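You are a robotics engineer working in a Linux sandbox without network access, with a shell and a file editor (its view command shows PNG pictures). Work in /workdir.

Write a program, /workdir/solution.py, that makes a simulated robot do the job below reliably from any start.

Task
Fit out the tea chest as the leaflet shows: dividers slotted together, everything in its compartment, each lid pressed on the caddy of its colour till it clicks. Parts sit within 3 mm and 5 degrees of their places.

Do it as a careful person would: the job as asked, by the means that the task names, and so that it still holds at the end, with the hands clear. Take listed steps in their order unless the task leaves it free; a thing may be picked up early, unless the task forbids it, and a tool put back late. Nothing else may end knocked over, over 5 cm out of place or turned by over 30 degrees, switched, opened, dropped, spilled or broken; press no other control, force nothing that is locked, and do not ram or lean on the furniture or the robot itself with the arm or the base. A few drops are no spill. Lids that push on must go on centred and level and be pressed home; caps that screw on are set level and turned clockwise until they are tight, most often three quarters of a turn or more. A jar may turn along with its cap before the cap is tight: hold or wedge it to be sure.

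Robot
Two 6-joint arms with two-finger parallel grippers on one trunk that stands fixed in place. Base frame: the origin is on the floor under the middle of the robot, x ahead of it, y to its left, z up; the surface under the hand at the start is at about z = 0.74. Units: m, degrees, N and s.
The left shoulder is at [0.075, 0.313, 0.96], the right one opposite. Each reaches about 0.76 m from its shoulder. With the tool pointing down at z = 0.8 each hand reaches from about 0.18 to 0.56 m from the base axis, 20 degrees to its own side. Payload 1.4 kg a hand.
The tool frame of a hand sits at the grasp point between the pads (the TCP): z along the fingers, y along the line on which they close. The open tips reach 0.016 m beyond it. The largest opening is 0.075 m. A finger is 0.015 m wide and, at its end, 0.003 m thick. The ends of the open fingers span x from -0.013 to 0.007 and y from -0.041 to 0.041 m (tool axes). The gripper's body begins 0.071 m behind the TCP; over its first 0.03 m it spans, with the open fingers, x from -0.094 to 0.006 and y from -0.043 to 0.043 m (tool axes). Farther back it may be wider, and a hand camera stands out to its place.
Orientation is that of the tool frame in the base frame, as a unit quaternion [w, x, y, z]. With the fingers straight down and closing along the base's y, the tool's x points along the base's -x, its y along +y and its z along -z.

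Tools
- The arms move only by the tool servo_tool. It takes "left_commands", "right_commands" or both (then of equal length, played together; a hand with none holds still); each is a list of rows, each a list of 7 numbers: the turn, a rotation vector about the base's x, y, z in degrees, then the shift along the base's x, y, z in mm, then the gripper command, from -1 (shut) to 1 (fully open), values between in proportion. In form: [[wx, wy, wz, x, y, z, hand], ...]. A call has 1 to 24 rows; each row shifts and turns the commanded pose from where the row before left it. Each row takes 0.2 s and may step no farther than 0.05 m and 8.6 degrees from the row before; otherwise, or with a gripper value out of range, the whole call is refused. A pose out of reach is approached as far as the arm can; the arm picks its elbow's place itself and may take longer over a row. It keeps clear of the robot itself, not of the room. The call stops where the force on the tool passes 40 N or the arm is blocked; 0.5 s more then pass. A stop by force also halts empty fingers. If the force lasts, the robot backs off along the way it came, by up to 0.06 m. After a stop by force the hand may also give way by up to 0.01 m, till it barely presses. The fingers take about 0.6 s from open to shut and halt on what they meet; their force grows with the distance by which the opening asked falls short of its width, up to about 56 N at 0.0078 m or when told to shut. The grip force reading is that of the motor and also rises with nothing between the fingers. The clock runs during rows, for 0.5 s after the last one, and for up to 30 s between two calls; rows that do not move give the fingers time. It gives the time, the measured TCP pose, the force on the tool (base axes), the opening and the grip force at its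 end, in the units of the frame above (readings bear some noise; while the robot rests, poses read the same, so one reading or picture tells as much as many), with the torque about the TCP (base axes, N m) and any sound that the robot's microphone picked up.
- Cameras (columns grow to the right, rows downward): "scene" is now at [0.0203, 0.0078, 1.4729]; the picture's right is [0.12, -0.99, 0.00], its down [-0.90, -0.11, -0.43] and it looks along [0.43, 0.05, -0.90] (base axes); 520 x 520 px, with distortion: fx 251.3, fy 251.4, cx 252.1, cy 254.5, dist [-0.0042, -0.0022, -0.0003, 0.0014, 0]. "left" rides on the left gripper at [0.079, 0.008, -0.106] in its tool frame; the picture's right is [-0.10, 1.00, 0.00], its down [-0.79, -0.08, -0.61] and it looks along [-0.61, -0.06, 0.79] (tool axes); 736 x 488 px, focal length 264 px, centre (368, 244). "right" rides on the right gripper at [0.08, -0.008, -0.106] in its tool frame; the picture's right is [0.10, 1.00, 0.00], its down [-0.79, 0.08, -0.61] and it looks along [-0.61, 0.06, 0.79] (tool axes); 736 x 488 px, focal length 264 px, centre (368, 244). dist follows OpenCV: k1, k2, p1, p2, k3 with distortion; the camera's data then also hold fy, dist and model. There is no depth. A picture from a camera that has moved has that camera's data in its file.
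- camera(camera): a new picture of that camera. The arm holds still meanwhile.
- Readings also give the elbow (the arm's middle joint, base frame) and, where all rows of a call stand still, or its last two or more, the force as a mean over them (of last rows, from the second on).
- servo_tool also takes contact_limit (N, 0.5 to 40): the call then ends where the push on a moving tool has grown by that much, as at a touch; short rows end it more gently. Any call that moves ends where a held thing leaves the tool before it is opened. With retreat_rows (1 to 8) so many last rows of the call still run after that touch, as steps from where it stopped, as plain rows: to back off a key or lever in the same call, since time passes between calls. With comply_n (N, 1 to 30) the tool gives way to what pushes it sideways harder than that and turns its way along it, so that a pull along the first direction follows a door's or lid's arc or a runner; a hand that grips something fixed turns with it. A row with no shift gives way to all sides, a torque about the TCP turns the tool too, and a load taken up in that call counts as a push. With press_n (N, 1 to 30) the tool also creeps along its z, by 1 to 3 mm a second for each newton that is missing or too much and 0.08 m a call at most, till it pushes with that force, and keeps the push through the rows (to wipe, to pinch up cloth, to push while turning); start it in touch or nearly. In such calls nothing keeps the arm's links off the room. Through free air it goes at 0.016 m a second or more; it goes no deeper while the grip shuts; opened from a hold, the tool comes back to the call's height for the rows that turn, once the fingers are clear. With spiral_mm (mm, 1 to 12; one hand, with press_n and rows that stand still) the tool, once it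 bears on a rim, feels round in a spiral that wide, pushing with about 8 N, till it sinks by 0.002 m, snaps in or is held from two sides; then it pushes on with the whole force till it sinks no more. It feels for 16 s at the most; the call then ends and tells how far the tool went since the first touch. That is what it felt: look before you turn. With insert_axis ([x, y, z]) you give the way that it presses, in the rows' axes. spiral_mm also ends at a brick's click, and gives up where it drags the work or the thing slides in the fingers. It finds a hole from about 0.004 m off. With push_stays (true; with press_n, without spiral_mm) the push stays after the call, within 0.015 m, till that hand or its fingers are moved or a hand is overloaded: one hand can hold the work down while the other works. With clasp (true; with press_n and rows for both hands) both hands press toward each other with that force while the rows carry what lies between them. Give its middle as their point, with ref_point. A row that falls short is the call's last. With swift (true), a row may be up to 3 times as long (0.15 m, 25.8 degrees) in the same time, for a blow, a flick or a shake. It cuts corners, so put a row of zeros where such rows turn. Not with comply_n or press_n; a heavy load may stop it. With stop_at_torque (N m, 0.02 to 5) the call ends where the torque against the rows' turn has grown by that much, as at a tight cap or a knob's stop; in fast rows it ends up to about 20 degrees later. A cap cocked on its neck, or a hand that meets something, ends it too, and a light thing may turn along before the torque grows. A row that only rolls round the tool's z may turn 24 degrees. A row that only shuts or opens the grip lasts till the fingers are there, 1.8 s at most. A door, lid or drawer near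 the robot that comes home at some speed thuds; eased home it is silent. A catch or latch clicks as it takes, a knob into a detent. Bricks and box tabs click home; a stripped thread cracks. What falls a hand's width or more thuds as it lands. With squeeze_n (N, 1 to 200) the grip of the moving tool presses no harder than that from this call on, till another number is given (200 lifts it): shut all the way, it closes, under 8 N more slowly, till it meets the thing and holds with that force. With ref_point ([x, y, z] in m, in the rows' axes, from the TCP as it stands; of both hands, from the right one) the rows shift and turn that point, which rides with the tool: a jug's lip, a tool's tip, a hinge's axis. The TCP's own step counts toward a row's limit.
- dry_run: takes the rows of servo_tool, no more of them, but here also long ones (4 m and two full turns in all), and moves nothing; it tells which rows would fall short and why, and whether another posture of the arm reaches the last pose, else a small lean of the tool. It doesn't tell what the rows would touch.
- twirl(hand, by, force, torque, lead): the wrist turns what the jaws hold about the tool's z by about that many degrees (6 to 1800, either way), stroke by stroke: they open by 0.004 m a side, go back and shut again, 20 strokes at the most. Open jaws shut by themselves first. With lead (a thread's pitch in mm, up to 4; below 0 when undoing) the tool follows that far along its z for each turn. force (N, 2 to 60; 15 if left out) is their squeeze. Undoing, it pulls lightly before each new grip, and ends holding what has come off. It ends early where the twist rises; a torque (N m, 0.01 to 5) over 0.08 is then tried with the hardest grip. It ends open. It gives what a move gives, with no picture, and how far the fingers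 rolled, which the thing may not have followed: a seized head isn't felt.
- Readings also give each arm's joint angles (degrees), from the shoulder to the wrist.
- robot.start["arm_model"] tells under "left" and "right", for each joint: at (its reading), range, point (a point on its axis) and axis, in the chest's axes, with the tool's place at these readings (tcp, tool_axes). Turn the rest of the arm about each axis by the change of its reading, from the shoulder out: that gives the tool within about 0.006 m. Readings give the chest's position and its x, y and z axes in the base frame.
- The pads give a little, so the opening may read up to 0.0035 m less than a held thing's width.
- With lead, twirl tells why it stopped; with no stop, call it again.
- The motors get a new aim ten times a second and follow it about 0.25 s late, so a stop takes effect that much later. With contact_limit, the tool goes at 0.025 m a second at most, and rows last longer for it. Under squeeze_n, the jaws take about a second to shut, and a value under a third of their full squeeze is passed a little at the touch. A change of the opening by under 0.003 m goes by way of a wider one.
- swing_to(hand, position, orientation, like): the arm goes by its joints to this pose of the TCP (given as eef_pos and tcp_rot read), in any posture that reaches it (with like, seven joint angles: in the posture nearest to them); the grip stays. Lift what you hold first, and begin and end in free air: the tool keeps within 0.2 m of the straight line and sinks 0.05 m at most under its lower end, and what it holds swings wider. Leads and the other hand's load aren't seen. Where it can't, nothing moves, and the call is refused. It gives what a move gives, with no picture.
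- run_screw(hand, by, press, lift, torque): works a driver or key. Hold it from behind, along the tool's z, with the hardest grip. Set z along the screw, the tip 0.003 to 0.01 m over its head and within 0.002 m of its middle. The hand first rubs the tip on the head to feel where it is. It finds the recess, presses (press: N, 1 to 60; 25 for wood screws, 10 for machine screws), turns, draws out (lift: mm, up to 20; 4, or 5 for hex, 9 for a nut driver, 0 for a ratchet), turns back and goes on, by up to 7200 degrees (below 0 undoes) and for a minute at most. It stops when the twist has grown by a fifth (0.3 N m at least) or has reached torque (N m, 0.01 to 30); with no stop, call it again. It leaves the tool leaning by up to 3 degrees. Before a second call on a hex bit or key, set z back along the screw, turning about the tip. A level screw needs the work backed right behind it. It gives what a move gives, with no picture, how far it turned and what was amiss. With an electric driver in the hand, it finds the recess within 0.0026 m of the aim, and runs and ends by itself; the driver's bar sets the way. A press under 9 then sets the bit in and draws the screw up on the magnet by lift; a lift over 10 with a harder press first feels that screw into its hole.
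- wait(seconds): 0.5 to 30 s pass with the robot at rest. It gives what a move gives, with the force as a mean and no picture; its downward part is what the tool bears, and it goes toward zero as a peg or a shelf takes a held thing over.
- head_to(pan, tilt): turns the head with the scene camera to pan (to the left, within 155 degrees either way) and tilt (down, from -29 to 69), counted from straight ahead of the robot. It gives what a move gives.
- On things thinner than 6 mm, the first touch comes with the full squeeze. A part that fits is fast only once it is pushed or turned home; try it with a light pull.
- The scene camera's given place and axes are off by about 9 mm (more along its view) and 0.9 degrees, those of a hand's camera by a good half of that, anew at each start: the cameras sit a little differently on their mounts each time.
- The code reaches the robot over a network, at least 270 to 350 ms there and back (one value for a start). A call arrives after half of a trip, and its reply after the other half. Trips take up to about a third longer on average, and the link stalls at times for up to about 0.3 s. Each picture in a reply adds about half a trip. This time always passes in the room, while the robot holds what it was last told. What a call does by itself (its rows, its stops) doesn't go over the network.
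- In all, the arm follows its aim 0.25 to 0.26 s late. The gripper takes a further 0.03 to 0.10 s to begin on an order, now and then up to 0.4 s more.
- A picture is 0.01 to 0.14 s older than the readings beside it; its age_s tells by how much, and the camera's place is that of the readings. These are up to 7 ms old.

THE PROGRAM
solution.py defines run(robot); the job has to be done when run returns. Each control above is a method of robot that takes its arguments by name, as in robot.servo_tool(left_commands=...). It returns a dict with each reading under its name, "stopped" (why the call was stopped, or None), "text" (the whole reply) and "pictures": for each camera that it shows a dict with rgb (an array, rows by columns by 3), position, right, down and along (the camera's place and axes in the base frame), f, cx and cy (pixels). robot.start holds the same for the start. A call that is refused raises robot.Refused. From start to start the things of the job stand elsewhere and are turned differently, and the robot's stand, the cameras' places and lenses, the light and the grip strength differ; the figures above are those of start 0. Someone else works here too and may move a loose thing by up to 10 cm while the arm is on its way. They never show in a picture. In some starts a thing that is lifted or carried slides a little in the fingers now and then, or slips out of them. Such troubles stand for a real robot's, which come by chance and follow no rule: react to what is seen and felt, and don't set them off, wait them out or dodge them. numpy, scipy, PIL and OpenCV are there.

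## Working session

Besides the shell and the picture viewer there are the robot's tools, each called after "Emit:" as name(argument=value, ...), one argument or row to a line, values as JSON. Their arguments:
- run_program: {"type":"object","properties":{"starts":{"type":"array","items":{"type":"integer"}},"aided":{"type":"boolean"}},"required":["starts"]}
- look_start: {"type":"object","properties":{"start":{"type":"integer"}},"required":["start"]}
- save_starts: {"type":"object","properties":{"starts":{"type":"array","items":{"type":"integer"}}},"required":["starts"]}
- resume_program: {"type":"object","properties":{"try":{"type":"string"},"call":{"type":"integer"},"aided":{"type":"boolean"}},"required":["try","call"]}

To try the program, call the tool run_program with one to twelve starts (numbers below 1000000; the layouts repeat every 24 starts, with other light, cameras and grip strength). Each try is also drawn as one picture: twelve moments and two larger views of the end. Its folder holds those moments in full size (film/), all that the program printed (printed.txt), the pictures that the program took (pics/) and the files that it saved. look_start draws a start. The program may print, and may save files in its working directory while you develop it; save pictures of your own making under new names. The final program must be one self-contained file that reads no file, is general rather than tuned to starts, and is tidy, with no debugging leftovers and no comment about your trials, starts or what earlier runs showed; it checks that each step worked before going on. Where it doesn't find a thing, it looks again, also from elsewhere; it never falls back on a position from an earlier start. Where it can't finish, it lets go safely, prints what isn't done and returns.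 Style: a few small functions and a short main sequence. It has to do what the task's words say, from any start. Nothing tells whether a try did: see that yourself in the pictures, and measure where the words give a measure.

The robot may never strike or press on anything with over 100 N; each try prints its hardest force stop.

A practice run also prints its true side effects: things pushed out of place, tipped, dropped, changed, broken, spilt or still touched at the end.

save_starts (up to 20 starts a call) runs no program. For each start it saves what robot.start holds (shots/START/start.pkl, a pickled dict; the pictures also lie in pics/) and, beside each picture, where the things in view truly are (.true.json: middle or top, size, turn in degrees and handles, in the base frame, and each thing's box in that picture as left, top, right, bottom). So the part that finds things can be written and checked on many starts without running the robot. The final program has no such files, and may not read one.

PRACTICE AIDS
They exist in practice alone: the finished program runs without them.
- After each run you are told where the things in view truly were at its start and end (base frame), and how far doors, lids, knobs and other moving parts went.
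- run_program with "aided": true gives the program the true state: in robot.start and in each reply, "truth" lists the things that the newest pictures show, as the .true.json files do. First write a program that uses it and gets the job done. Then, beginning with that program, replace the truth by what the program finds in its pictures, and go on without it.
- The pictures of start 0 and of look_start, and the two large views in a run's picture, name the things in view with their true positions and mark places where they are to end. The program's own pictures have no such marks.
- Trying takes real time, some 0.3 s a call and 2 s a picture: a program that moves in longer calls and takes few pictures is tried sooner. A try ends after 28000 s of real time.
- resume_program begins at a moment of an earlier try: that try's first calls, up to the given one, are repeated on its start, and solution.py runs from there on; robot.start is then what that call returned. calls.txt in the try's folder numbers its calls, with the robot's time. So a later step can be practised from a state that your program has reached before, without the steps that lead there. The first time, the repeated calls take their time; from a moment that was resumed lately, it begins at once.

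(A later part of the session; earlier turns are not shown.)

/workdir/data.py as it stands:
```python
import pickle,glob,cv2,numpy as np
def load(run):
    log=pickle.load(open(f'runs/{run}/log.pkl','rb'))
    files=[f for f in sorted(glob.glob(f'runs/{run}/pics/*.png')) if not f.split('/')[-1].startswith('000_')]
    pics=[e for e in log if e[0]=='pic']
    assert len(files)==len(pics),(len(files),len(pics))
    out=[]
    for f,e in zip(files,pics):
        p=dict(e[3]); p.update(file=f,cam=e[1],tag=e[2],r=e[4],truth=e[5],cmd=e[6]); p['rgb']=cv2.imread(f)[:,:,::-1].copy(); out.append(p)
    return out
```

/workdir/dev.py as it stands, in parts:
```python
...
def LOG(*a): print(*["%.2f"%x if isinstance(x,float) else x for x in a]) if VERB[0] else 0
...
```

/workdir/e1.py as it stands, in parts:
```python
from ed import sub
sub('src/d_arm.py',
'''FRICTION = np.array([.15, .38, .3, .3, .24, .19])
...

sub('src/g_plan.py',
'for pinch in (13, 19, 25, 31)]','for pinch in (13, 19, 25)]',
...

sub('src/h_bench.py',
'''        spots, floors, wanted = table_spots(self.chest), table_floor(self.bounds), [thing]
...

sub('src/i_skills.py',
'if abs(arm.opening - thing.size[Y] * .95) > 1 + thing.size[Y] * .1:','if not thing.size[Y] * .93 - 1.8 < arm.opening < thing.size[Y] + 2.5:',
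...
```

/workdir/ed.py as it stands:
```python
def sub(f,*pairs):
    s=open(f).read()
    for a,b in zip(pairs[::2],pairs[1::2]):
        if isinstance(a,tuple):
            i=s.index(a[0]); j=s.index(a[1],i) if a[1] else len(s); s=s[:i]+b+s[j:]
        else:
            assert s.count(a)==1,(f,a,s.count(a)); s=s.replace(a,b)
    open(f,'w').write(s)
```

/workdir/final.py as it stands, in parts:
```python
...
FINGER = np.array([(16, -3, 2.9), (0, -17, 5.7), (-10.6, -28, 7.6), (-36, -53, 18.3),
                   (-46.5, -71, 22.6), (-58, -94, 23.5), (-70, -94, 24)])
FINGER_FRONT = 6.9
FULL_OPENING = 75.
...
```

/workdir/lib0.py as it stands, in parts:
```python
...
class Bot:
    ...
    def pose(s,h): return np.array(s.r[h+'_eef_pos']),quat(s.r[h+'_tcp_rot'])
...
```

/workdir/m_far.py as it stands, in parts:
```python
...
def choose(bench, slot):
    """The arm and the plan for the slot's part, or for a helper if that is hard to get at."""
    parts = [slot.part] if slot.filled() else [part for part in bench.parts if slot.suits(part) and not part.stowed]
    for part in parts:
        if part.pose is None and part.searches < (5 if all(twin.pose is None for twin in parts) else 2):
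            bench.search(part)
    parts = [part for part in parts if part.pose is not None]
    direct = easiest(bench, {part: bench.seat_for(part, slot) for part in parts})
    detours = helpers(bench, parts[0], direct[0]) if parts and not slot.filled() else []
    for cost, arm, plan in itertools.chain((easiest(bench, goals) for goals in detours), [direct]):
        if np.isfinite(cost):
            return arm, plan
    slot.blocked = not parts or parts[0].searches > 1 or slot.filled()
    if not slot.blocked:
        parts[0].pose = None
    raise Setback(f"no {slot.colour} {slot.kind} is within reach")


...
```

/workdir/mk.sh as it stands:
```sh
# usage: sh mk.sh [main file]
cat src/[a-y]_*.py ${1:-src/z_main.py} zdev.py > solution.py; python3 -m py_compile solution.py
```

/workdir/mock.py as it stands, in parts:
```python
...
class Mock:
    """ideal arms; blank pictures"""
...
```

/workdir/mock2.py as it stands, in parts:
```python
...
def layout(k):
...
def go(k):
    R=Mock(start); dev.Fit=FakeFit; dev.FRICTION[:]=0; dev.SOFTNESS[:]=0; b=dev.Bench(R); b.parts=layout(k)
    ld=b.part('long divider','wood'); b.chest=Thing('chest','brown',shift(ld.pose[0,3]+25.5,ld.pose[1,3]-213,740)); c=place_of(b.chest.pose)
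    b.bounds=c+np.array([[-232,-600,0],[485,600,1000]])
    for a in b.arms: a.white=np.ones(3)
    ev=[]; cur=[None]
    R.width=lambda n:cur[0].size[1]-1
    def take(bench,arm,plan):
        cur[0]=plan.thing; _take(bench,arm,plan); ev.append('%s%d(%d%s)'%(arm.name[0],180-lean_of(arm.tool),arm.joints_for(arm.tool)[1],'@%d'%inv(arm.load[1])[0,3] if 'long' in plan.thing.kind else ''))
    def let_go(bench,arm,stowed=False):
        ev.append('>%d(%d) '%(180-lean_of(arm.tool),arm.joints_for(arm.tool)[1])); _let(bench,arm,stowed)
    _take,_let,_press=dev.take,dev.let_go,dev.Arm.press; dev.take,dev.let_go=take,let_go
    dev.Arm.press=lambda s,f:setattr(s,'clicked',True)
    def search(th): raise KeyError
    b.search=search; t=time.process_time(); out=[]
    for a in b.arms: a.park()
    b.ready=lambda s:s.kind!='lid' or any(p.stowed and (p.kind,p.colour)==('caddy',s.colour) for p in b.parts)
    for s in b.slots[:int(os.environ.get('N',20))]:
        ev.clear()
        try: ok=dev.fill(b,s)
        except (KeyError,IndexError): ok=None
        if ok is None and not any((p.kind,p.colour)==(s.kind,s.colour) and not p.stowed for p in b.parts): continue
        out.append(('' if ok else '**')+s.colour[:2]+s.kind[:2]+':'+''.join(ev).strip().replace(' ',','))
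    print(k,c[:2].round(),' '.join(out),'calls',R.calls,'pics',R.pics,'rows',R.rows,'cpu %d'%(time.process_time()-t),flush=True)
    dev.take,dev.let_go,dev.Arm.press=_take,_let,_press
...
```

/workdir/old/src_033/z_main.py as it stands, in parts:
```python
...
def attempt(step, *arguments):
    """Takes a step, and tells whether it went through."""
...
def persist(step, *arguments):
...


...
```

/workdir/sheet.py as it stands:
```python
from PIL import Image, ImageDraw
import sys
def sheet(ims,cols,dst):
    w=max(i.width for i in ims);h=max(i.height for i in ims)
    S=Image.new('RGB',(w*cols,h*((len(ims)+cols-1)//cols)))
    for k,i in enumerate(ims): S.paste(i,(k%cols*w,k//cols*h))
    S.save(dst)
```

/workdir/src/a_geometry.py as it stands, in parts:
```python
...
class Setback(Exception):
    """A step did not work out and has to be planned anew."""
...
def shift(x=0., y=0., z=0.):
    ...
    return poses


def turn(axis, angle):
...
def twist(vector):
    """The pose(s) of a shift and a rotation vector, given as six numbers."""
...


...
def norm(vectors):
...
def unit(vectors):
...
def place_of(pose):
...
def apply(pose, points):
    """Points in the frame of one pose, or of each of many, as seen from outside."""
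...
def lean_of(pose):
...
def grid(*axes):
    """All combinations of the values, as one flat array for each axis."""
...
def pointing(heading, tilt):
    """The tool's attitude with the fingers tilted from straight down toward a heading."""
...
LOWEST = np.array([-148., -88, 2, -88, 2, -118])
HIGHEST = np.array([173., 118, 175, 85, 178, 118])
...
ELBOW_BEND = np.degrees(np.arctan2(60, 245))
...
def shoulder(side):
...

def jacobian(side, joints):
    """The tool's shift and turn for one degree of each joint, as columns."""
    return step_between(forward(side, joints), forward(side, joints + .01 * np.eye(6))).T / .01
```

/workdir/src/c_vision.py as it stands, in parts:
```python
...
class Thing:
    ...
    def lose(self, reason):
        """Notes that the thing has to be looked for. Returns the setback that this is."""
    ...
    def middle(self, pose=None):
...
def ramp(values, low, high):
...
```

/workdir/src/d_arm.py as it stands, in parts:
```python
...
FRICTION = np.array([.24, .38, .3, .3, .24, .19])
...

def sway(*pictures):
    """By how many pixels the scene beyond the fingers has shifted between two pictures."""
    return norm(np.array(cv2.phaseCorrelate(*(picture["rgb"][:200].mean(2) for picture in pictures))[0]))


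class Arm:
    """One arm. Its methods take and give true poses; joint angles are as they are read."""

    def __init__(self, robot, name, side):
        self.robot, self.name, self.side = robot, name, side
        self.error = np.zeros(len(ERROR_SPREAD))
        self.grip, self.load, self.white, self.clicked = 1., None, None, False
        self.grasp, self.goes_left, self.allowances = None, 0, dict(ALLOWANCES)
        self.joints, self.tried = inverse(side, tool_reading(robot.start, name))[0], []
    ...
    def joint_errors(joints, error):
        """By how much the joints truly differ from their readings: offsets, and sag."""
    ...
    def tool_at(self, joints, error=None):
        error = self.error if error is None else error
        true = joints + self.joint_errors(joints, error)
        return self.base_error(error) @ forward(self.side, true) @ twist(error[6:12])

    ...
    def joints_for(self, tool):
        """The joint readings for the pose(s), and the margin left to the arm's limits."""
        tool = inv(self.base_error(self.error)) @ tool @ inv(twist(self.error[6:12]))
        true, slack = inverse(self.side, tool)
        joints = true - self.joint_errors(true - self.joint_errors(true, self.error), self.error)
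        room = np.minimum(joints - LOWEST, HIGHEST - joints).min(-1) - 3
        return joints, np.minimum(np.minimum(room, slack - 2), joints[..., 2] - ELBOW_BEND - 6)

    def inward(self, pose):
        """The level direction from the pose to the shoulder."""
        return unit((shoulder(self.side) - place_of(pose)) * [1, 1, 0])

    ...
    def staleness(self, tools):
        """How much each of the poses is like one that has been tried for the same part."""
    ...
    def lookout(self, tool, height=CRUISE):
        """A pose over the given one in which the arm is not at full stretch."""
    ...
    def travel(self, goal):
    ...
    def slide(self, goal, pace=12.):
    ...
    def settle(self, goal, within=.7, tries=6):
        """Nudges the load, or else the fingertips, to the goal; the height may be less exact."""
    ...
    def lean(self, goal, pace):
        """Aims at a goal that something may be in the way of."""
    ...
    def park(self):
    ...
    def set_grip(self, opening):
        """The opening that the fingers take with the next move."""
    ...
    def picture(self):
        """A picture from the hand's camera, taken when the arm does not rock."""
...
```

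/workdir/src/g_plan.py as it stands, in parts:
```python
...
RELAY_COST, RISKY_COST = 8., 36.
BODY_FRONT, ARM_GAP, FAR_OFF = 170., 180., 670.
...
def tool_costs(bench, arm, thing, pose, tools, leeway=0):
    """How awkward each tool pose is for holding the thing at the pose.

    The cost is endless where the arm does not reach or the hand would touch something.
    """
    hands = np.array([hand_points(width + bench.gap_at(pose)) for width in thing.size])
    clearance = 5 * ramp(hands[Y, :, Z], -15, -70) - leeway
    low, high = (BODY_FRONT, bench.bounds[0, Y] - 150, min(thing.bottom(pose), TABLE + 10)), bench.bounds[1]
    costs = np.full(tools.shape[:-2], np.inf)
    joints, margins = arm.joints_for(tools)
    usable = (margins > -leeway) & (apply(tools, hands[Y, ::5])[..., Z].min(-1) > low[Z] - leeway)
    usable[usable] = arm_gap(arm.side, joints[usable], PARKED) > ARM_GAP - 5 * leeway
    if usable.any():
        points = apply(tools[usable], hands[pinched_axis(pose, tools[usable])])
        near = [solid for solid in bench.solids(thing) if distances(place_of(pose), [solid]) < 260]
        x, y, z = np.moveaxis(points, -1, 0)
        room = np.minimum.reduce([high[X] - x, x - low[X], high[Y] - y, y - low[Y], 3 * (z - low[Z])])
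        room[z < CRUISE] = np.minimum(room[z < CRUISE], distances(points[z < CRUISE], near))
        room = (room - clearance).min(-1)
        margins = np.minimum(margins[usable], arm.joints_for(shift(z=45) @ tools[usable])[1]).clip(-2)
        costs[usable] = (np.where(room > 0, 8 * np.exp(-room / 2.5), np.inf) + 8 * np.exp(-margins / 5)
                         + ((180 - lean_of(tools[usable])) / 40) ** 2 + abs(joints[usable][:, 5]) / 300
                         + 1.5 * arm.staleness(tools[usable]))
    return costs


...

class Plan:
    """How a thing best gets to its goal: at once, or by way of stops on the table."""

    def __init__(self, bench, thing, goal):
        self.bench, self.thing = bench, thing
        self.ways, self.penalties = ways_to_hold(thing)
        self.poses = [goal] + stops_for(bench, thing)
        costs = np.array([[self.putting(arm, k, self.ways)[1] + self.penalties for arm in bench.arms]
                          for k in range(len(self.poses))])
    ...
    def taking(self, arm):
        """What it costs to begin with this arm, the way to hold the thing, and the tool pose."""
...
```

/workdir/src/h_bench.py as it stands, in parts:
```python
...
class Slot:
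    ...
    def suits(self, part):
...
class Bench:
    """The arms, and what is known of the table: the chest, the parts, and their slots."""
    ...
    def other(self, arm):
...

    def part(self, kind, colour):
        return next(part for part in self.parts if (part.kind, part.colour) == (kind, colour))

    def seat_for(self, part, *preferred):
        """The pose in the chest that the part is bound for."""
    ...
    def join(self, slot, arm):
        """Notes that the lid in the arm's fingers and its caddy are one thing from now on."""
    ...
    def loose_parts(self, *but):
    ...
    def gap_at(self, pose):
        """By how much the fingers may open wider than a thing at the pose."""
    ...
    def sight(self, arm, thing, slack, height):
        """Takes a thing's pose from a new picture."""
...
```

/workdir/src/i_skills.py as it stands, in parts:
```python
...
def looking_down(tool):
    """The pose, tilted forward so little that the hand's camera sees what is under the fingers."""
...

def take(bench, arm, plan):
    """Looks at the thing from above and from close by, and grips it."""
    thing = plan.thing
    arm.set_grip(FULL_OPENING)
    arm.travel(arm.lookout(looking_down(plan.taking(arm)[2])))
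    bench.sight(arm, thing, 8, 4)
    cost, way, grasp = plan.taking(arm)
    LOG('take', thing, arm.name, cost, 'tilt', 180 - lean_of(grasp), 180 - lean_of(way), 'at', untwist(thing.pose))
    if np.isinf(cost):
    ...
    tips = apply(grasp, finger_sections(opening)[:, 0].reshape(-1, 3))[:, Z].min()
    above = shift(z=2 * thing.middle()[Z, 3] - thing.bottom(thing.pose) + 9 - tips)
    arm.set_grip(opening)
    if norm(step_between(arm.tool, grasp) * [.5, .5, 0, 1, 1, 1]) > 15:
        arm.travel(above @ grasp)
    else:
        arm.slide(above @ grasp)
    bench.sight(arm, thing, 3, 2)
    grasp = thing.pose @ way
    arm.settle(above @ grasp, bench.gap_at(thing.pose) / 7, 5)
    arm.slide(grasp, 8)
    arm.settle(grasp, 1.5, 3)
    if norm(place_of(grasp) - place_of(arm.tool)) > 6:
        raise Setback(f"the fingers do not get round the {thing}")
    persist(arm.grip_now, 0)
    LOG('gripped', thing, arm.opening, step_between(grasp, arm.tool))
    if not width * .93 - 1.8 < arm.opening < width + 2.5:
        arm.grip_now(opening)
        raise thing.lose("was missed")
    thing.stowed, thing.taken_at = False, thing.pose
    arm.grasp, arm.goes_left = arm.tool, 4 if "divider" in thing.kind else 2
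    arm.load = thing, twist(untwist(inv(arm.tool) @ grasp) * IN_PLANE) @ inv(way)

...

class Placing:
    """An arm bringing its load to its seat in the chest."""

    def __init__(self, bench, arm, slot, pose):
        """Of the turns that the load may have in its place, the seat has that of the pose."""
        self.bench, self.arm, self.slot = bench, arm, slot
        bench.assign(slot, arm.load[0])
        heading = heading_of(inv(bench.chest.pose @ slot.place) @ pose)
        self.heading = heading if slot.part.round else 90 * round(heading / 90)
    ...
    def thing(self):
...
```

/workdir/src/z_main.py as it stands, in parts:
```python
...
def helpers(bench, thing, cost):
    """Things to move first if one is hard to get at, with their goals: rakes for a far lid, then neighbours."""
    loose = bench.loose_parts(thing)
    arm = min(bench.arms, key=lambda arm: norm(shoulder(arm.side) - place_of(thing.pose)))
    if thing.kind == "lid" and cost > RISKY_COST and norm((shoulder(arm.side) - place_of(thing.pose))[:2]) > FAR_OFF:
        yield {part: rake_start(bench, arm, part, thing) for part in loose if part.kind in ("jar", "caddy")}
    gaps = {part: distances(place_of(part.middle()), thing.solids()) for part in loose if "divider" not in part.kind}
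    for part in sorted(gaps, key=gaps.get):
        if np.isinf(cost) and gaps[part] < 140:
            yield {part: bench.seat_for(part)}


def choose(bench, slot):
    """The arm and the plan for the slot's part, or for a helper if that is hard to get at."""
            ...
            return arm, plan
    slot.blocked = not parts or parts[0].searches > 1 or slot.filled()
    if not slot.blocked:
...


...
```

```bash
cd /workdir && python3 - <<'E'
from ed import sub
sub('src/a_geometry.py',
'''def jacobian(side, joints):''',
'''def rebent(joints, bend):
    """The posture with another bend of the elbow, which draws the hand toward the shoulder or away."""
    return joints + np.multiply.outer(bend + ELBOW_BEND - joints[..., 2], [0, -.49, 1, -.51, 0, 0])


def jacobian(side, joints):''')
sub('src/d_arm.py',
('def sway(','class Arm'),
'''def sway(*pictures):
    """By how many pixels, up to about 3, the scene beyond the fingers has shifted between two pictures."""
    before, after = (cv2.GaussianBlur(picture["rgb"][:200].mean(2), (0, 0), 2) for picture in pictures)
    slope = np.hypot(*np.gradient(before)) + 1e-6
    return np.sum(abs(after - before) * slope ** 2) / np.sum(slope ** 3)


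def dead_bend(joints, error):
    """The elbow's bend, as read, at which the hand is farthest out. It grows with the wrist's error."""
    return np.sqrt(80 * abs(error[3] * np.cos(np.radians(joints[..., 0]))))


''',
'''        true = joints + self.joint_errors(joints, error)
''','''        bend = np.maximum(joints[..., 2] - ELBOW_BEND, 3)
        joints = rebent(joints, np.hypot(bend, dead_bend(joints, error) ** 2 / bend))
        true = joints + self.joint_errors(joints, error)
''',
'''        room = np.minimum(joints - LOWEST, HIGHEST - joints).min(-1) - 3
        return joints, np.minimum(np.minimum(room, slack - 2), joints[..., 2] - ELBOW_BEND - 6)
''','''        bend, dead = joints[..., 2] - ELBOW_BEND, dead_bend(joints, self.error)
        spare = bend ** 2 - 2 * dead ** 2
        joints = rebent(joints, (np.sqrt(spare.clip(0) + 4 * dead ** 2) + np.sqrt(spare.clip(0))) / 2)
        room = np.minimum(joints - LOWEST, HIGHEST - joints).min(-1) - 3
        return joints, np.minimum(room, np.minimum(slack, spare / 51) - 2)

    @property
    def shaky(self):
        """Whether the arm is so far out that its readings tell little of where the hand is."""
        return self.joints[2] - ELBOW_BEND < 1.6 * dead_bend(self.joints, self.error)
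''')
sub('src/i_skills.py',
'''    grasp = thing.pose @ way
    arm.settle(above @ grasp, bench.gap_at(thing.pose) / 7, 5)
    arm.slide(grasp, 8)
    arm.settle(grasp, 1.5, 3)
    if norm(place_of(grasp) - place_of(arm.tool)) > 6:
        raise Setback(f"the fingers do not get round the {thing}")
''','''    arm.settle(above @ thing.pose @ way, bench.gap_at(thing.pose) / 7, 5)
    grasp = straddle(bench, arm, thing, way)
''',
'''def take(bench, arm, plan):''','''def straddle(bench, arm, thing, way):
    """Lowers the open fingers round the thing. Gives the tool pose at which it is to be gripped."""
    arm.slide(thing.pose @ way, 8)
    for _ in range(4):
        arm.settle(thing.pose @ way, 1.5, 3)
        if arm.shaky:
            bench.sight(arm, thing, 4, 4)
        miss = norm(place_of(thing.pose @ way) - place_of(arm.tool))
        if miss < 3 or not arm.shaky:
            break
    if miss > 6:
        raise Setback(f"the fingers do not get round the {thing}")
    return thing.pose @ way


def take(bench, arm, plan):''')
s=open('mock2.py').read()
s=s.replace("    for a in b.arms: a.white=np.ones(3)\n","""    for a in b.arms:
        a.white=np.ones(3)
        for d in sorted(glob.glob('runs/0[23]*_start*')):
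            if int(d.split('start')[1])%24!=k or not os.path.exists(d+'/out.txt'): continue
            m=re.search(r'error %s \\[([^\\]]*)\\] \\[([^\\]]*)\\] \\[([^\\]]*)\\]'%a.name,open(d+'/out.txt').read())
            if m and len(m[1].split())==18:
                a.error=np.array(m[1].split(),float); a.error[12]-=float(m[3].split()[0])-c[0]; a.error[3]=a.error[12]/4.3
""")
open('mock2.py','w').write(s)
E
(timeout 550 python3 mock2.py 20 19 12 13 22 0 > v/m1.txt 2>&1 &  timeout 550 python3 mock2.py 10 23 15 16 7 2 > v/m2.txt 2>&1; wait); cat v/m1.txt v/m2.txt | cut -c1-900
```

```text
20 [564. -17.] wolo:l29(43@-116)>30(15) wosh:l44(27)>44(21) wosh:l34(35)>34(31) wosh:l24(45)>24(31) wosh:l19(53)>19(41) grca:r15(51)>15(32),l29(70)>29(45) yeca:r15(41)>15(32),l29(70)>29(20) reca:r55(29)>55(57),l39(49)>39(21) blca:r72(5)>72(36),r40(46)>40(26) puca:r35(59)>35(20) grcl:r25(33)>25(50),l29(60)>29(36) yecl:l39(20)>39(50) recl:l39(61)>39(28) blcl:r40(54)>40(22) pucl:r35(64)>35(23) pica:l29(60)>29(27) amja:l19(43)>19(57),r25(43)>25(38) whja:l34(33)>34(28) whja:l59(15)>59(44),l29(52)>29(55) amja:l54(26)>54(34),l19(52)>19(41) calls 320 pics 194 rows 2362 cpu 12
19 [ 564. -117.] wolo:r29(15@-60)>29(31) wosh:r29(13)>29(69) wosh:r44(4)>44(56) wosh:l45(30)>45(8) wosh:l40(36)>40(30) grca:r34(53)>34(31) yeca:r59(16)>59(33),r29(63)>29(31) reca:r64(2)>64(29),r24(64)>24(29) blca:r29(46)>29(57) puca:r19(44)>19(30) grcl:r34(70)>34(27) yecl:r29(36)>29(27) recl:r29(19)>29(46) blcl:r49(8)>49(45),r24(63)>24(38) pucl:r24(70)>24(45) pica:l25(42)>25(55),r14(45)>14(38) amja:l45(32)>45(51),r19(54)>19(54) whja:l20(40)>20(46),r9(36)>9(29) whja:l60(13)>60(61),r29(42)>29(60) amja:l60(20)>60(61),r24(48)>24(34) calls 320 pics 187 rows 2452 cpu 11
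Setback: no blue lid is within reach.
12 [514. -67.] wolo:r30(27@-115)>30(32) wosh:r45(19)>45(49) wosh:l40(24)>40(16) wosh:l30(34)>30(23) wosh:l25(41)>25(40) grca:r40(15)>40(56) yeca:r30(30)>30(38) reca:r70(9)>70(34),r25(57)>25(41) blca:r25(40)>25(44) puca:r20(48)>20(37) grcl:r35(30)>35(30) yecl:r30(62)>30(38) recl:r25(44)>25(41) **blli: pucl:r35(21)>35(63) pica:l35(45)>35(16) amja:l15(34)>15(45),r20(47)>20(51) whja:l40(61)>40(25) whja:l50(29)>50(54),r30(49)>30(57) amja:l45(27)>45(65) calls 256 pics 165 rows 1912 cpu 10
Setback: no purple lid is within reach.
Setback: no amber jar is within reach.
13 [514. -67.] wolo:r24(20@-115)>25(34) wosh:r39(14)>39(52) wosh:l40(23)>40(18) wosh:l30(34)>30(26) wosh:l25(41)>25(42) grca:r29(22)>29(22) yeca:r39(25)>39(68) reca:r19(41)>19(31) blca:r19(30)>19(38) puca:r19(51)>19(40) grcl:r29(54)>30(18) yecl:r24(39)>25(26) recl:r19(56)>20(30) blcl:r19(48)>20(36) **puli: pica:l40(36)>40(35) amja:l45(19)>45(59),r14(54)>14(45) whja:l40(30)>40(28) whja:l30(51)>30(49) **amja: calls 228 pics 159 rows 1633 cpu 8
Setback: no blue lid is within reach.
22 [514. 133.] wolo:l25(60@-3)>25(23) wosh:l20(48)>20(37) wosh:l15(53)>15(34) wosh:l10(42)>10(30) wosh:l10(38)>10(33) grca:r44(32)>44(54),l20(55)>20(38) yeca:r9(46)>9(33),l20(55)>20(32) reca:r44(50)>44(31) blca:r34(64)>34(26) puca:r29(60)>29(34) grcl:l40(10)>40(66) yecl:l40(21)>40(58) recl:l25(31)>25(36) **blli: pucl:r29(20)>29(33) pica:l50(18)>50(44),l15(39)>15(32) amja:l25(55)>25(43) whja:l20(49)>20(36) whja:l65(0)>65(29),l30(64)>30(54) amja:l25(26)>25(50) calls 272 pics 160 rows 1998 cpu 8
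0 [514.  33.] wolo:l25(65@-3)>25(29) wosh:l25(35)>25(25) wosh:l20(40)>20(38) wosh:l15(49)>15(38) wosh:l10(52)>10(35) grca:r24(35)>24(56),l20(52)>20(42) yeca:r34(48)>34(20) reca:r29(52)>29(29) blca:r64(24)>64(26),r24(59)>24(36) puca:r19(57)>19(39) grcl:r0(54)>0(39),l15(49)>15(27) yecl:l24(37)>24(41) recl:r29(46)>29(25) blcl:r24(70)>24(35) pucl:r19(19)>19(38) pica:l15(37)>15(29) amja:l29(33)>30(38) whja:l30(56)>30(55) whja:l44(25)>45(58) amja:l54(17)>54(40),l15(43)>15(41) calls 277 pics 170 rows 2005 cpu 11
Setback: no blue lid is within reach.
Setback: no purple lid is within reach.
10 [514.  33.] wolo:l30(60@-3)>30(32) wosh:l30(31)>30(34) wosh:l20(42)>20(36) wosh:l15(51)>15(35) wosh:l10(50)>10(33) grca:r65(6)>65(42),l20(50)>20(40) yeca:r40(59)>40(27) reca:r30(69)>30(17) blca:r30(52)>30(41) puca:r35(10)>35(64) grcl:r0(39)>0(37),l20(47)>20(35) yecl:r40(25)>40(23) recl:r35(40)>35(31) **blli: **puli: pica:l64(14)>64(36),l20(41)>20(36) amja:l30(53)>30(31) whja:l35(56)>35(63) whja:l45(16)>45(59) amja:l40(20)>40(58) calls 248 pics 161 rows 1850 cpu 10
Setback: no yellow lid is within reach.
23 [514. -67.] wolo:l30(52@-59)>30(19) wosh:r45(18)>45(49) wosh:l35(25)>35(24) wosh:l25(35)>25(33) wosh:l15(48)>15(31) grca:r35(46)>35(33) yeca:r30(66)>30(37) reca:r30(37)>30(51) blca:r20(41)>20(34) puca:r35(33)>35(65) grcl:l10(32)>10(44),r71(30)>72(22),r50(2)>50(51),l25(57)>25(36) **yeli: recl:r25(51)>25(40) blcl:r20(24)>20(34) pucl:r20(51)>20(37) pica:l35(28)>35(41) amja:l30(30)>30(49),r15(37)>15(42) whja:r30(49)>30(61) whja:l25(60)>25(46) amja:l55(29)>55(46),l15(38)>15(33) calls 278 pics 168 rows 2078 cpu 14
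Setback: no purple lid is within reach.
15 [ 514. -117.] wolo:r24(29@-59)>25(34) wosh:r24(24)>24(63) wosh:r39(11)>39(51) wosh:l29(24)>29(19) wosh:l19(37)>19(26) grca:r24(38)>24(28) yeca:r24(39)>24(49) reca:r34(32)>34(73) blca:r14(38)>14(35) puca:r71(9)>71(27),r19(59)>19(45) grcl:r29(55)>29(42) yecl:r19(21)>19(28) recl:r19(58)>19(43) blcl:r14(55)>14(34) **puli: pica:l4(43)>4(39),r9(41)>9(36) amja:l4(35)>4(39),r14(50)>14(51) whja:l39(32)>39(21) whja:l24(36)>14(40),r44(32)>45(35),r5(37)>5(18) amja:l44(22)>44(63) calls 280 pics 161 rows 2159 cpu 13
Setback: no white jar is within reach.
Setback: no amber jar is within reach.
16 [514.  33.] wolo:l19(64@-2)>19(28) wosh:l24(31)>24(30) wosh:l14(42)>14(32) wosh:l9(51)>9(36) wosh:l4(51)>4(33) grca:r19(33)>19(52),l19(50)>19(49) yeca:r34(24)>34(19) reca:r29(70)>29(28) blca:r24(45)>24(35) puca:r19(39)>19(38) grcl:r0(38)>0(45),l14(45)>14(35) yecl:l19(50)>19(40) recl:r29(45)>29(26) blcl:r24(23)>24(34) pucl:r34(23)>34(71) pica:l39(15)>39(61) amja:l29(58)>29(45) whja:l29(63)>29(62) **whja: **amja: calls 238 pics 148 rows 1712 cpu 8
Setback: no red lid is within reach.
Setback: no purple lid is within reach.
7 [ 514. -117.] wolo:r24(32@-59)>24(34) wosh:r24(26)>24(61) wosh:r39(13)>39(50) wosh:l29(26)>29(18) wosh:l24(33)>24(43) grca:r24(55)>24(30) yeca:r44(24)>44(68) reca:r29(34)>29(61) blca:r19(31)>19(46) puca:r19(55)>19(46) grcl:r24(22)>24(25) yecl:r19(20)>19(30) **reli: blcl:r14(59)>14(37) **puli: pica:l24(29)>24(56),r9(54)>9(38) amja:r34(13)>34(49) whja:l39(19)>39(20) whja:l49(20)>49(69),r5(36)>5(18) amja:l19(46)>19(44) calls 240 pics 149 rows 1812 cpu 9
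2 [ 514. -117.] wolo:r24(30@-59)>25(36) wosh:r24(25)>24(64) wosh:r39(12)>39(52) wosh:l29(27)>29(17) wosh:l24(34)>24(42) grca:r71(4)>71(24),l29(56)>29(45) yeca:r19(58)>19(32) reca:r39(29)>39(71) blca:r19(28)>19(42) puca:r49(32)>49(39),r20(52)>19(42) grcl:r29(23)>29(46) yecl:r19(54)>19(27) recl:r19(57)>19(40) blcl:r14(48)>14(31) pucl:r14(58)>14(33) pica:l9(32)>9(35),r9(46)>9(34) amja:l9(40)>9(35),r4(38)>4(32) whja:l39(70)>39(20) whja:l29(34)>30(55) amja:l44(31)>45(66) calls 279 pics 175 rows 2100 cpu 11
```

```bash
cd /workdir && cat > ui.py <<'E'
from dev import *
for d in sorted(glob.glob('runs/0[23]*_start*')):
    if not os.path.exists(d+'/out.txt'): continue
    ls=open(d+'/out.txt').read().split('\n'); last=None
    for i,l in enumerate(ls):
        m=re.search(r'take (\w+ [a-z ]+) (left|right) .* tilt (\d+).* at \[([^\]]*)\]',l)
        if m: last=m
        m=re.search(r'SETBACK the (.*) has slipped out',l)
        if m and last:
            s=next((x for x in ls[i:] if 'search '+m[1] in x and 'None' not in x),None)
            p=np.array(last[4].split(),float); out=''
            if s:
                v=np.array(re.search(r'search [a-z ]+\[([^\]]*)\]',s)[1].split(),float); c,k=m[1].split(' ',1); th=Thing(k,c,twist(v)); mid=place_of(th.middle())
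                sh=min((shoulder(x) for x in(1,-1)),key=lambda x:norm(x-mid)); ax=th.pose[:2,2]
                out='-> %s dist %d lean %d axis %d'%(mid.round(),norm((mid-sh)[:2]),lean_of(th.pose),np.degrees(np.arccos(abs(unit(ax+1e-9)@unit((mid-sh)[:2])))))
            row=re.search(r'row (\d+)',' '.join(ls[i-2:i]))
            print(d[5:],m[1],last[2][0],last[3],p[:2].round(),row and row[1],out)
E
python3 ui.py | sed -E 's/  +/ /g; s/\.//g'; cat m_drag.py | tail -40
```

```text
020_start52 white jar r 69 [384 61] 7 
021_start54 amber jar l 29 [ 395 -116] 8 -> [ 392 -106 767] dist 384 lean 0 axis 44
021_start70 yellow caddy l 19 [398 262] 8 -> [403 212 765] dist 354 lean 88 axis 48
021_start73 green caddy r 29 [ 535 -570] 11 -> [ 530 -534 772] dist 525 lean 11 axis 60
021_start73 green caddy r 19 [ 529 -530] 10 -> [ 652 -579 765] dist 654 lean 89 axis 23
021_start73 amber jar r 41 [ 327 -101] 10 -> [ 330 -153 767] dist 307 lean 0 axis 68
021_start87 blue caddy r 9 [ 373 -242] 8 
021_start95 white jar l 10 [541 283] 14 -> [495 176 774] dist 452 lean 0 axis 21
023_start104 amber jar r 19 [293 180] 8 -> [304 164 770] dist 279 lean 0 axis 6
023_start94 white jar r 30 [375 178] 8 -> [385 162 768] dist 352 lean 0 axis 0
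024_start133 yellow caddy r 42 [ 665 -479] 7 -> [ 681 -477 769] dist 645 lean 0 axis 34
024_start133 white jar l 35 [394 441] 8 -> [415 435 771] dist 379 lean 0 axis 61
024_start140 blue caddy r 34 [456 60] 10 -> [360 -47 764] dist 392 lean 90 axis 67
033_start121 white jar r 30 [297 243] 9 -> [276 242 768] dist 223 lean 0 axis 49
033_start122 green caddy r 71 [ 810 -371] 9 -> [ 804 -396 768] dist 750 lean 0 axis 1
033_start123 amber jar l 29 [392 540] 11 -> [399 527 767] dist 408 lean 0 axis 54
033_start123 amber jar l 29 [498 527] 9 -> [521 516 767] dist 509 lean 0 axis 1
033_start130 white jar l 34 [440 581] 8 -> [455 584 770] dist 486 lean 0 axis 43
038_start188 amber jar l 54 [740 450] 16 -> [798 277 759] dist 738 lean 91 axis 55
038_start202 green caddy r 64 [ 785 -296] 8 -> [ 808 -264 766] dist 749 lean 88 axis 52
def withdraw(bench):
    """Puts back what a hand still holds, and takes the hands away."""
    for arm in sorted(bench.arms, key=lambda arm: arm.load is not None):
        if arm.load:
            put_down(bench, arm, arm.load[0].taken_at)
        arm.rise()
        arm.park()


def persist(step, *arguments):
    return any(attempt(step, *arguments) for _ in range(3))


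def fit_out(bench):
    """Fills the slots in the leaflet's order, looks the whole over, and mends what is amiss."""
    for tries in (10, 4, 4):
        for slot in MODE(bench.slots):
            if not fill(bench, slot, tries) and not persist(withdraw, bench):
                return
        persist(bench.review)
        for slot in bench.slots:
            slot.tolerance = max(slot.tolerance, 2.5)
        if all(slot.done(bench.chest) for slot in bench.slots):
            return


def run(robot):
    bench = Bench(robot)
    persist(bench.get_to_know)
    lid = max((p for p in bench.parts if p.kind == "lid" and p.pose is not None), key=lambda p: p.pose[X, 3])
    slot = next(s for s in bench.slots if (s.kind, s.colour) == (lid.kind, lid.colour))
    arm = bench.arms[int(lid.pose[Y, 3] < 0)]
    for _ in range(2):
        attempt(drag, bench, arm, lid)
        LOG('expected', untwist(lid.pose), [(t['name'], t['centre']) for t in _last[0].get('truth') or [] if 'lid' in t['name']])
        attempt(bench.sight, arm, lid, 8, 4)
        if lid.pose is None:
            attempt(bench.search, lid)
        LOG('cost', Plan(bench, lid, slot).taking(arm)[0], [(t['name'], t['centre']) for t in _last[0].get('truth') or [] if 'lid' in t['name']])
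    arm.park()
```

```bash
cd /workdir && python3 - <<'E'
from ed import sub
sub('src/d_arm.py',
('    @property\n    def shaky','    def inward'),
'''    def shakiness(self, joints):
        """From 0 to 1, how little the readings tell of where the hand is, so far out."""
        return ramp(dead_bend(joints, self.error) / (joints[..., 2] - ELBOW_BEND), .62, .85)

''')
s=open('src/i_skills.py').read()
sub('src/i_skills.py',
'''        if arm.shaky:
            bench.sight(arm, thing, 4, 4)
''','''        if shaky := arm.shakiness(arm.joints):
            bench.sight(arm, thing, 4, 4)
''','if miss < 3 or not arm.shaky:','if miss < 3 or not shaky:',
'''class Placing:''','''def roll_in(bench, arm, thing):
    """Strokes a toppled thing with the fingertips, which rolls it nearer."""
    bench.other(arm).park()
    arm.set_grip(FULL_OPENING)
    arm.travel(arm.lookout(looking_down(stroke_start(bench, arm, thing)[1])))
    bench.sight(arm, thing, 8, 4)
    cost, start = stroke_start(bench, arm, thing)
    LOG('roll', thing, cost, place_of(thing.middle()), thing.pose[:3, Z], place_of(start), 180 - lean_of(start))
    if np.isinf(cost):
        raise Setback(f"the {arm.name} hand cannot get at the {thing}")
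    arm.set_grip(4)
    arm.travel(shift(z=24) @ start)
    arm.settle(shift(z=14) @ start, 2)
    arm.lean(start, 5)
    arm.lean(shift(*45 * arm.inward(start)) @ start, 4)
    raise thing.lose("has been rolled nearer")


class Placing:''')
sub('src/g_plan.py',
'''                         + 1.5 * arm.staleness(tools[usable]))''','''                         + 10 * arm.shakiness(joints[usable]) + 1.5 * arm.staleness(tools[usable]))''',
'''class Plan:''','''def stroke_start(bench, arm, thing):
    """The cost and the pose at which the fingertips bear on a toppled thing, at best beyond its crest."""
    x, y, _ = -arm.inward(thing.middle())
    along, beyond, tilt = grid((-22, -11, 0, 11, 22), (0, 4, 8, 12), (50, 55, 60, 63, 66, 68))
    crest = apply(thing.middle(), np.outer(along, (0, 0, 1))) + [0, 0, thing.size[X] / 2 - 5]
    tools = (shift(*crest.T) @ turn(Z, np.degrees(np.arctan2(y, x))) @ shift(x=beyond)
             @ pointing(0, tilt) @ shift(-FINGER_FRONT, 0, -FINGER[0, 0]))
    costs = tool_costs(bench, arm, thing, thing.pose, tools) + .3 * abs(along) - beyond
    return costs.min(), tools[costs.argmin()]


class Plan:''')
sub('src/h_bench.py',
'''    def part(self, kind, colour):''','''    def nearer_arm(self, thing):
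        return min(self.arms, key=lambda arm: norm(shoulder(arm.side) - place_of(thing.pose)))

    def far_off(self, thing):
        return norm((shoulder(self.nearer_arm(thing).side) - place_of(thing.middle()))[:2]) > FAR_OFF

    def part(self, kind, colour):''')
sub('src/z_main.py',
'''    loose = bench.loose_parts(thing)
    arm = min(bench.arms, key=lambda arm: norm(shoulder(arm.side) - place_of(thing.pose)))
    if thing.kind == "lid" and cost > RISKY_COST and norm((shoulder(arm.side) - place_of(thing.pose))[:2]) > FAR_OFF:
''','''    loose, arm = bench.loose_parts(thing), bench.nearer_arm(thing)
    if thing.kind == "lid" and cost > RISKY_COST and bench.far_off(thing):
''',
'''    slot.blocked = not parts or''','''    for part in parts:
        arm = bench.nearer_arm(part)
        if part.tall and part.toppled and bench.far_off(part) and np.isfinite(stroke_start(bench, arm, part)[0]):
            roll_in(bench, arm, part)
    slot.blocked = not parts or''')
open('m_far_tail.py','w').write('''

def run(robot):
    bench = Bench(robot)
    persist(bench.get_to_know)
    for p in bench.parts: p.searches = 9 * (p.pose is None)
    far = lambda p: norm((place_of(p.middle()) - shoulder(bench.nearer_arm(p).side))[:2])
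    part = max((p for p in bench.parts if p.tall and p.pose is not None), key=far)
    slot = next(s for s in bench.slots if s.suits(part))
    for p in bench.parts:
        if p is not part and slot.suits(p): p.stowed = True
    for _ in range(7):
        LOG('TEST', part, part.pose is not None and (place_of(part.middle()), far(part)), [(t['name'], t['centre']) for t in _last[0].get('truth') or [] if t['centre'][0] > .72])
        attempt(advance, bench, slot)
        if slot.blocked or part.pose is not None and part.pose[X, 3] < 620:
            break
''')
E
cat src/z_main.py m_far_tail.py > m_far.py; sh mk.sh m_far.py
cat > uj.py <<'E'
import sys; sys.argv=sys.argv[:1]
from mock2 import *
for k,name,mid,ang in ((10,'green caddy',(808-7,-264),52),(10,'green caddy',(808-7,-264),-52),(20,'amber jar',(784,270),55),(20,'amber jar',(745,270),45)):
    R=Mock(start); dev.Fit=FakeFit; dev.FRICTION[:]=0; b=dev.Bench(R); b.parts=layout(k)
    ld=b.part('long divider','wood'); b.chest=Thing('chest','brown',shift(ld.pose[0,3]+25.5,ld.pose[1,3]-213,740)); c=place_of(b.chest.pose)
    b.bounds=c+np.array([[-232,-600,0],[485,600,1000]])
    for a in b.arms: a.white=np.ones(3); a.error[3]=-2.3 if k==10 else 1.3; a.error[12]=a.error[3]*3.5; a.park()
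    p=next(p for p in b.parts if str(p)==name); p.pose=shift(*mid,740+p.size[0]/2)@turn(Z,ang+90)@turn(X,90)@shift(z=-p.size[2]/2)
    a=b.nearer_arm(p); cost,st=dev.stroke_start(b,a,p); print(k,dev.Plan(b,p,b.seat_for(p)).taking(a)[0],cost,place_of(st),180-lean_of(st))
    if np.isfinite(cost): attempt(dev.roll_in,b,a,p)
E
(timeout 200 python3 mock2.py 20 22 > v/m1.txt 2>&1 & timeout 100 python3 uj.py; N=12 timeout 100 python3 mock2.py 19; wait); cut -c1-700 v/m1.txt
```

```text
10 inf 10.58799051714395 [ 779.22 -281.74  793.39] 68.0
Setback: the green caddy has been rolled nearer.
10 inf 11.92514094779379 [ 779.22 -247.06  793.39] 68.0
Setback: the green caddy has been rolled nearer.
20 inf 3.771161184181153 [790.5  279.   789.81] 65.99999999999999
Setback: the amber jar has been rolled nearer.
20 inf -2.1793108986922505 [762.15 285.49 790.98] 60.000000000000014
Setback: the amber jar has been rolled nearer.
19 [ 564. -117.] wolo:r29(15@-60)>29(31) wosh:r29(13)>29(69) wosh:r44(4)>44(56) wosh:l45(30)>45(8) wosh:l40(36)>40(30) grca:r34(53)>34(31) yeca:r59(16)>59(33),r29(63)>29(31) reca:r64(2)>64(29),r24(64)>24(29) blca:r29(46)>29(57) puca:r19(44)>19(30) grcl:r34(70)>34(27) yecl:r29(36)>29(27) calls 166 pics 118 rows 1267 cpu 4
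20 [564. -17.] wolo:l29(43@-116)>30(15) wosh:l44(27)>44(21) wosh:l34(35)>34(31) wosh:l24(45)>24(31) wosh:l19(53)>19(41) grca:r15(51)>15(32),l29(70)>29(45) yeca:r15(41)>15(32),l29(70)>29(20) reca:r55(29)>55(57),l39(49)>39(21) blca:r72(5)>72(36),r40(46)>40(26) puca:r35(59)>35(20) grcl:r25(33)>25(50),l29(60)>29(36) yecl:l39(20)>39(50) recl:l39(61)>39(28) blcl:r40(54)>40(22) pucl:r35(64)>35(23) pica:l29(60)>29(27) amja:l19(43)>19(57),r25(43)>25(38) whja:l34(33)>34(28) whja:l59(15)>59(44),l29(52)>29(55) amja:l54(26)>54(34),l19(52)>19(41) calls 320 pics 194 rows 2362 cpu 12
Setback: no blue lid is within reach.
22 [514. 133.] wolo:l25(60@-3)>25(23) wosh:l20(48)>20(37) wosh:l15(53)>15(34) wosh:l10(42)>10(30) wosh:l10(38)>10(33) grca:r44(32)>44(54),l20(55)>20(38) yeca:r9(46)>9(33),l20(55)>20(32) reca:r44(50)>44(31) blca:r34(64)>34(26) puca:r29(60)>29(34) grcl:l40(10)>40(66) yecl:l40(21)>40(58) recl:l25(31)>25(36) **blli: pucl:r29(20)>29(33) pica:l50(18)>50(44),l15(39)>15(32) amja:l25(55)>25(43) whja:l20(49)>20(36) whja:l70(16)>70(30),l30(64)>30(54) amja:l25(26)>25(50) calls 272 pics 157 rows 1993 cpu 8
```

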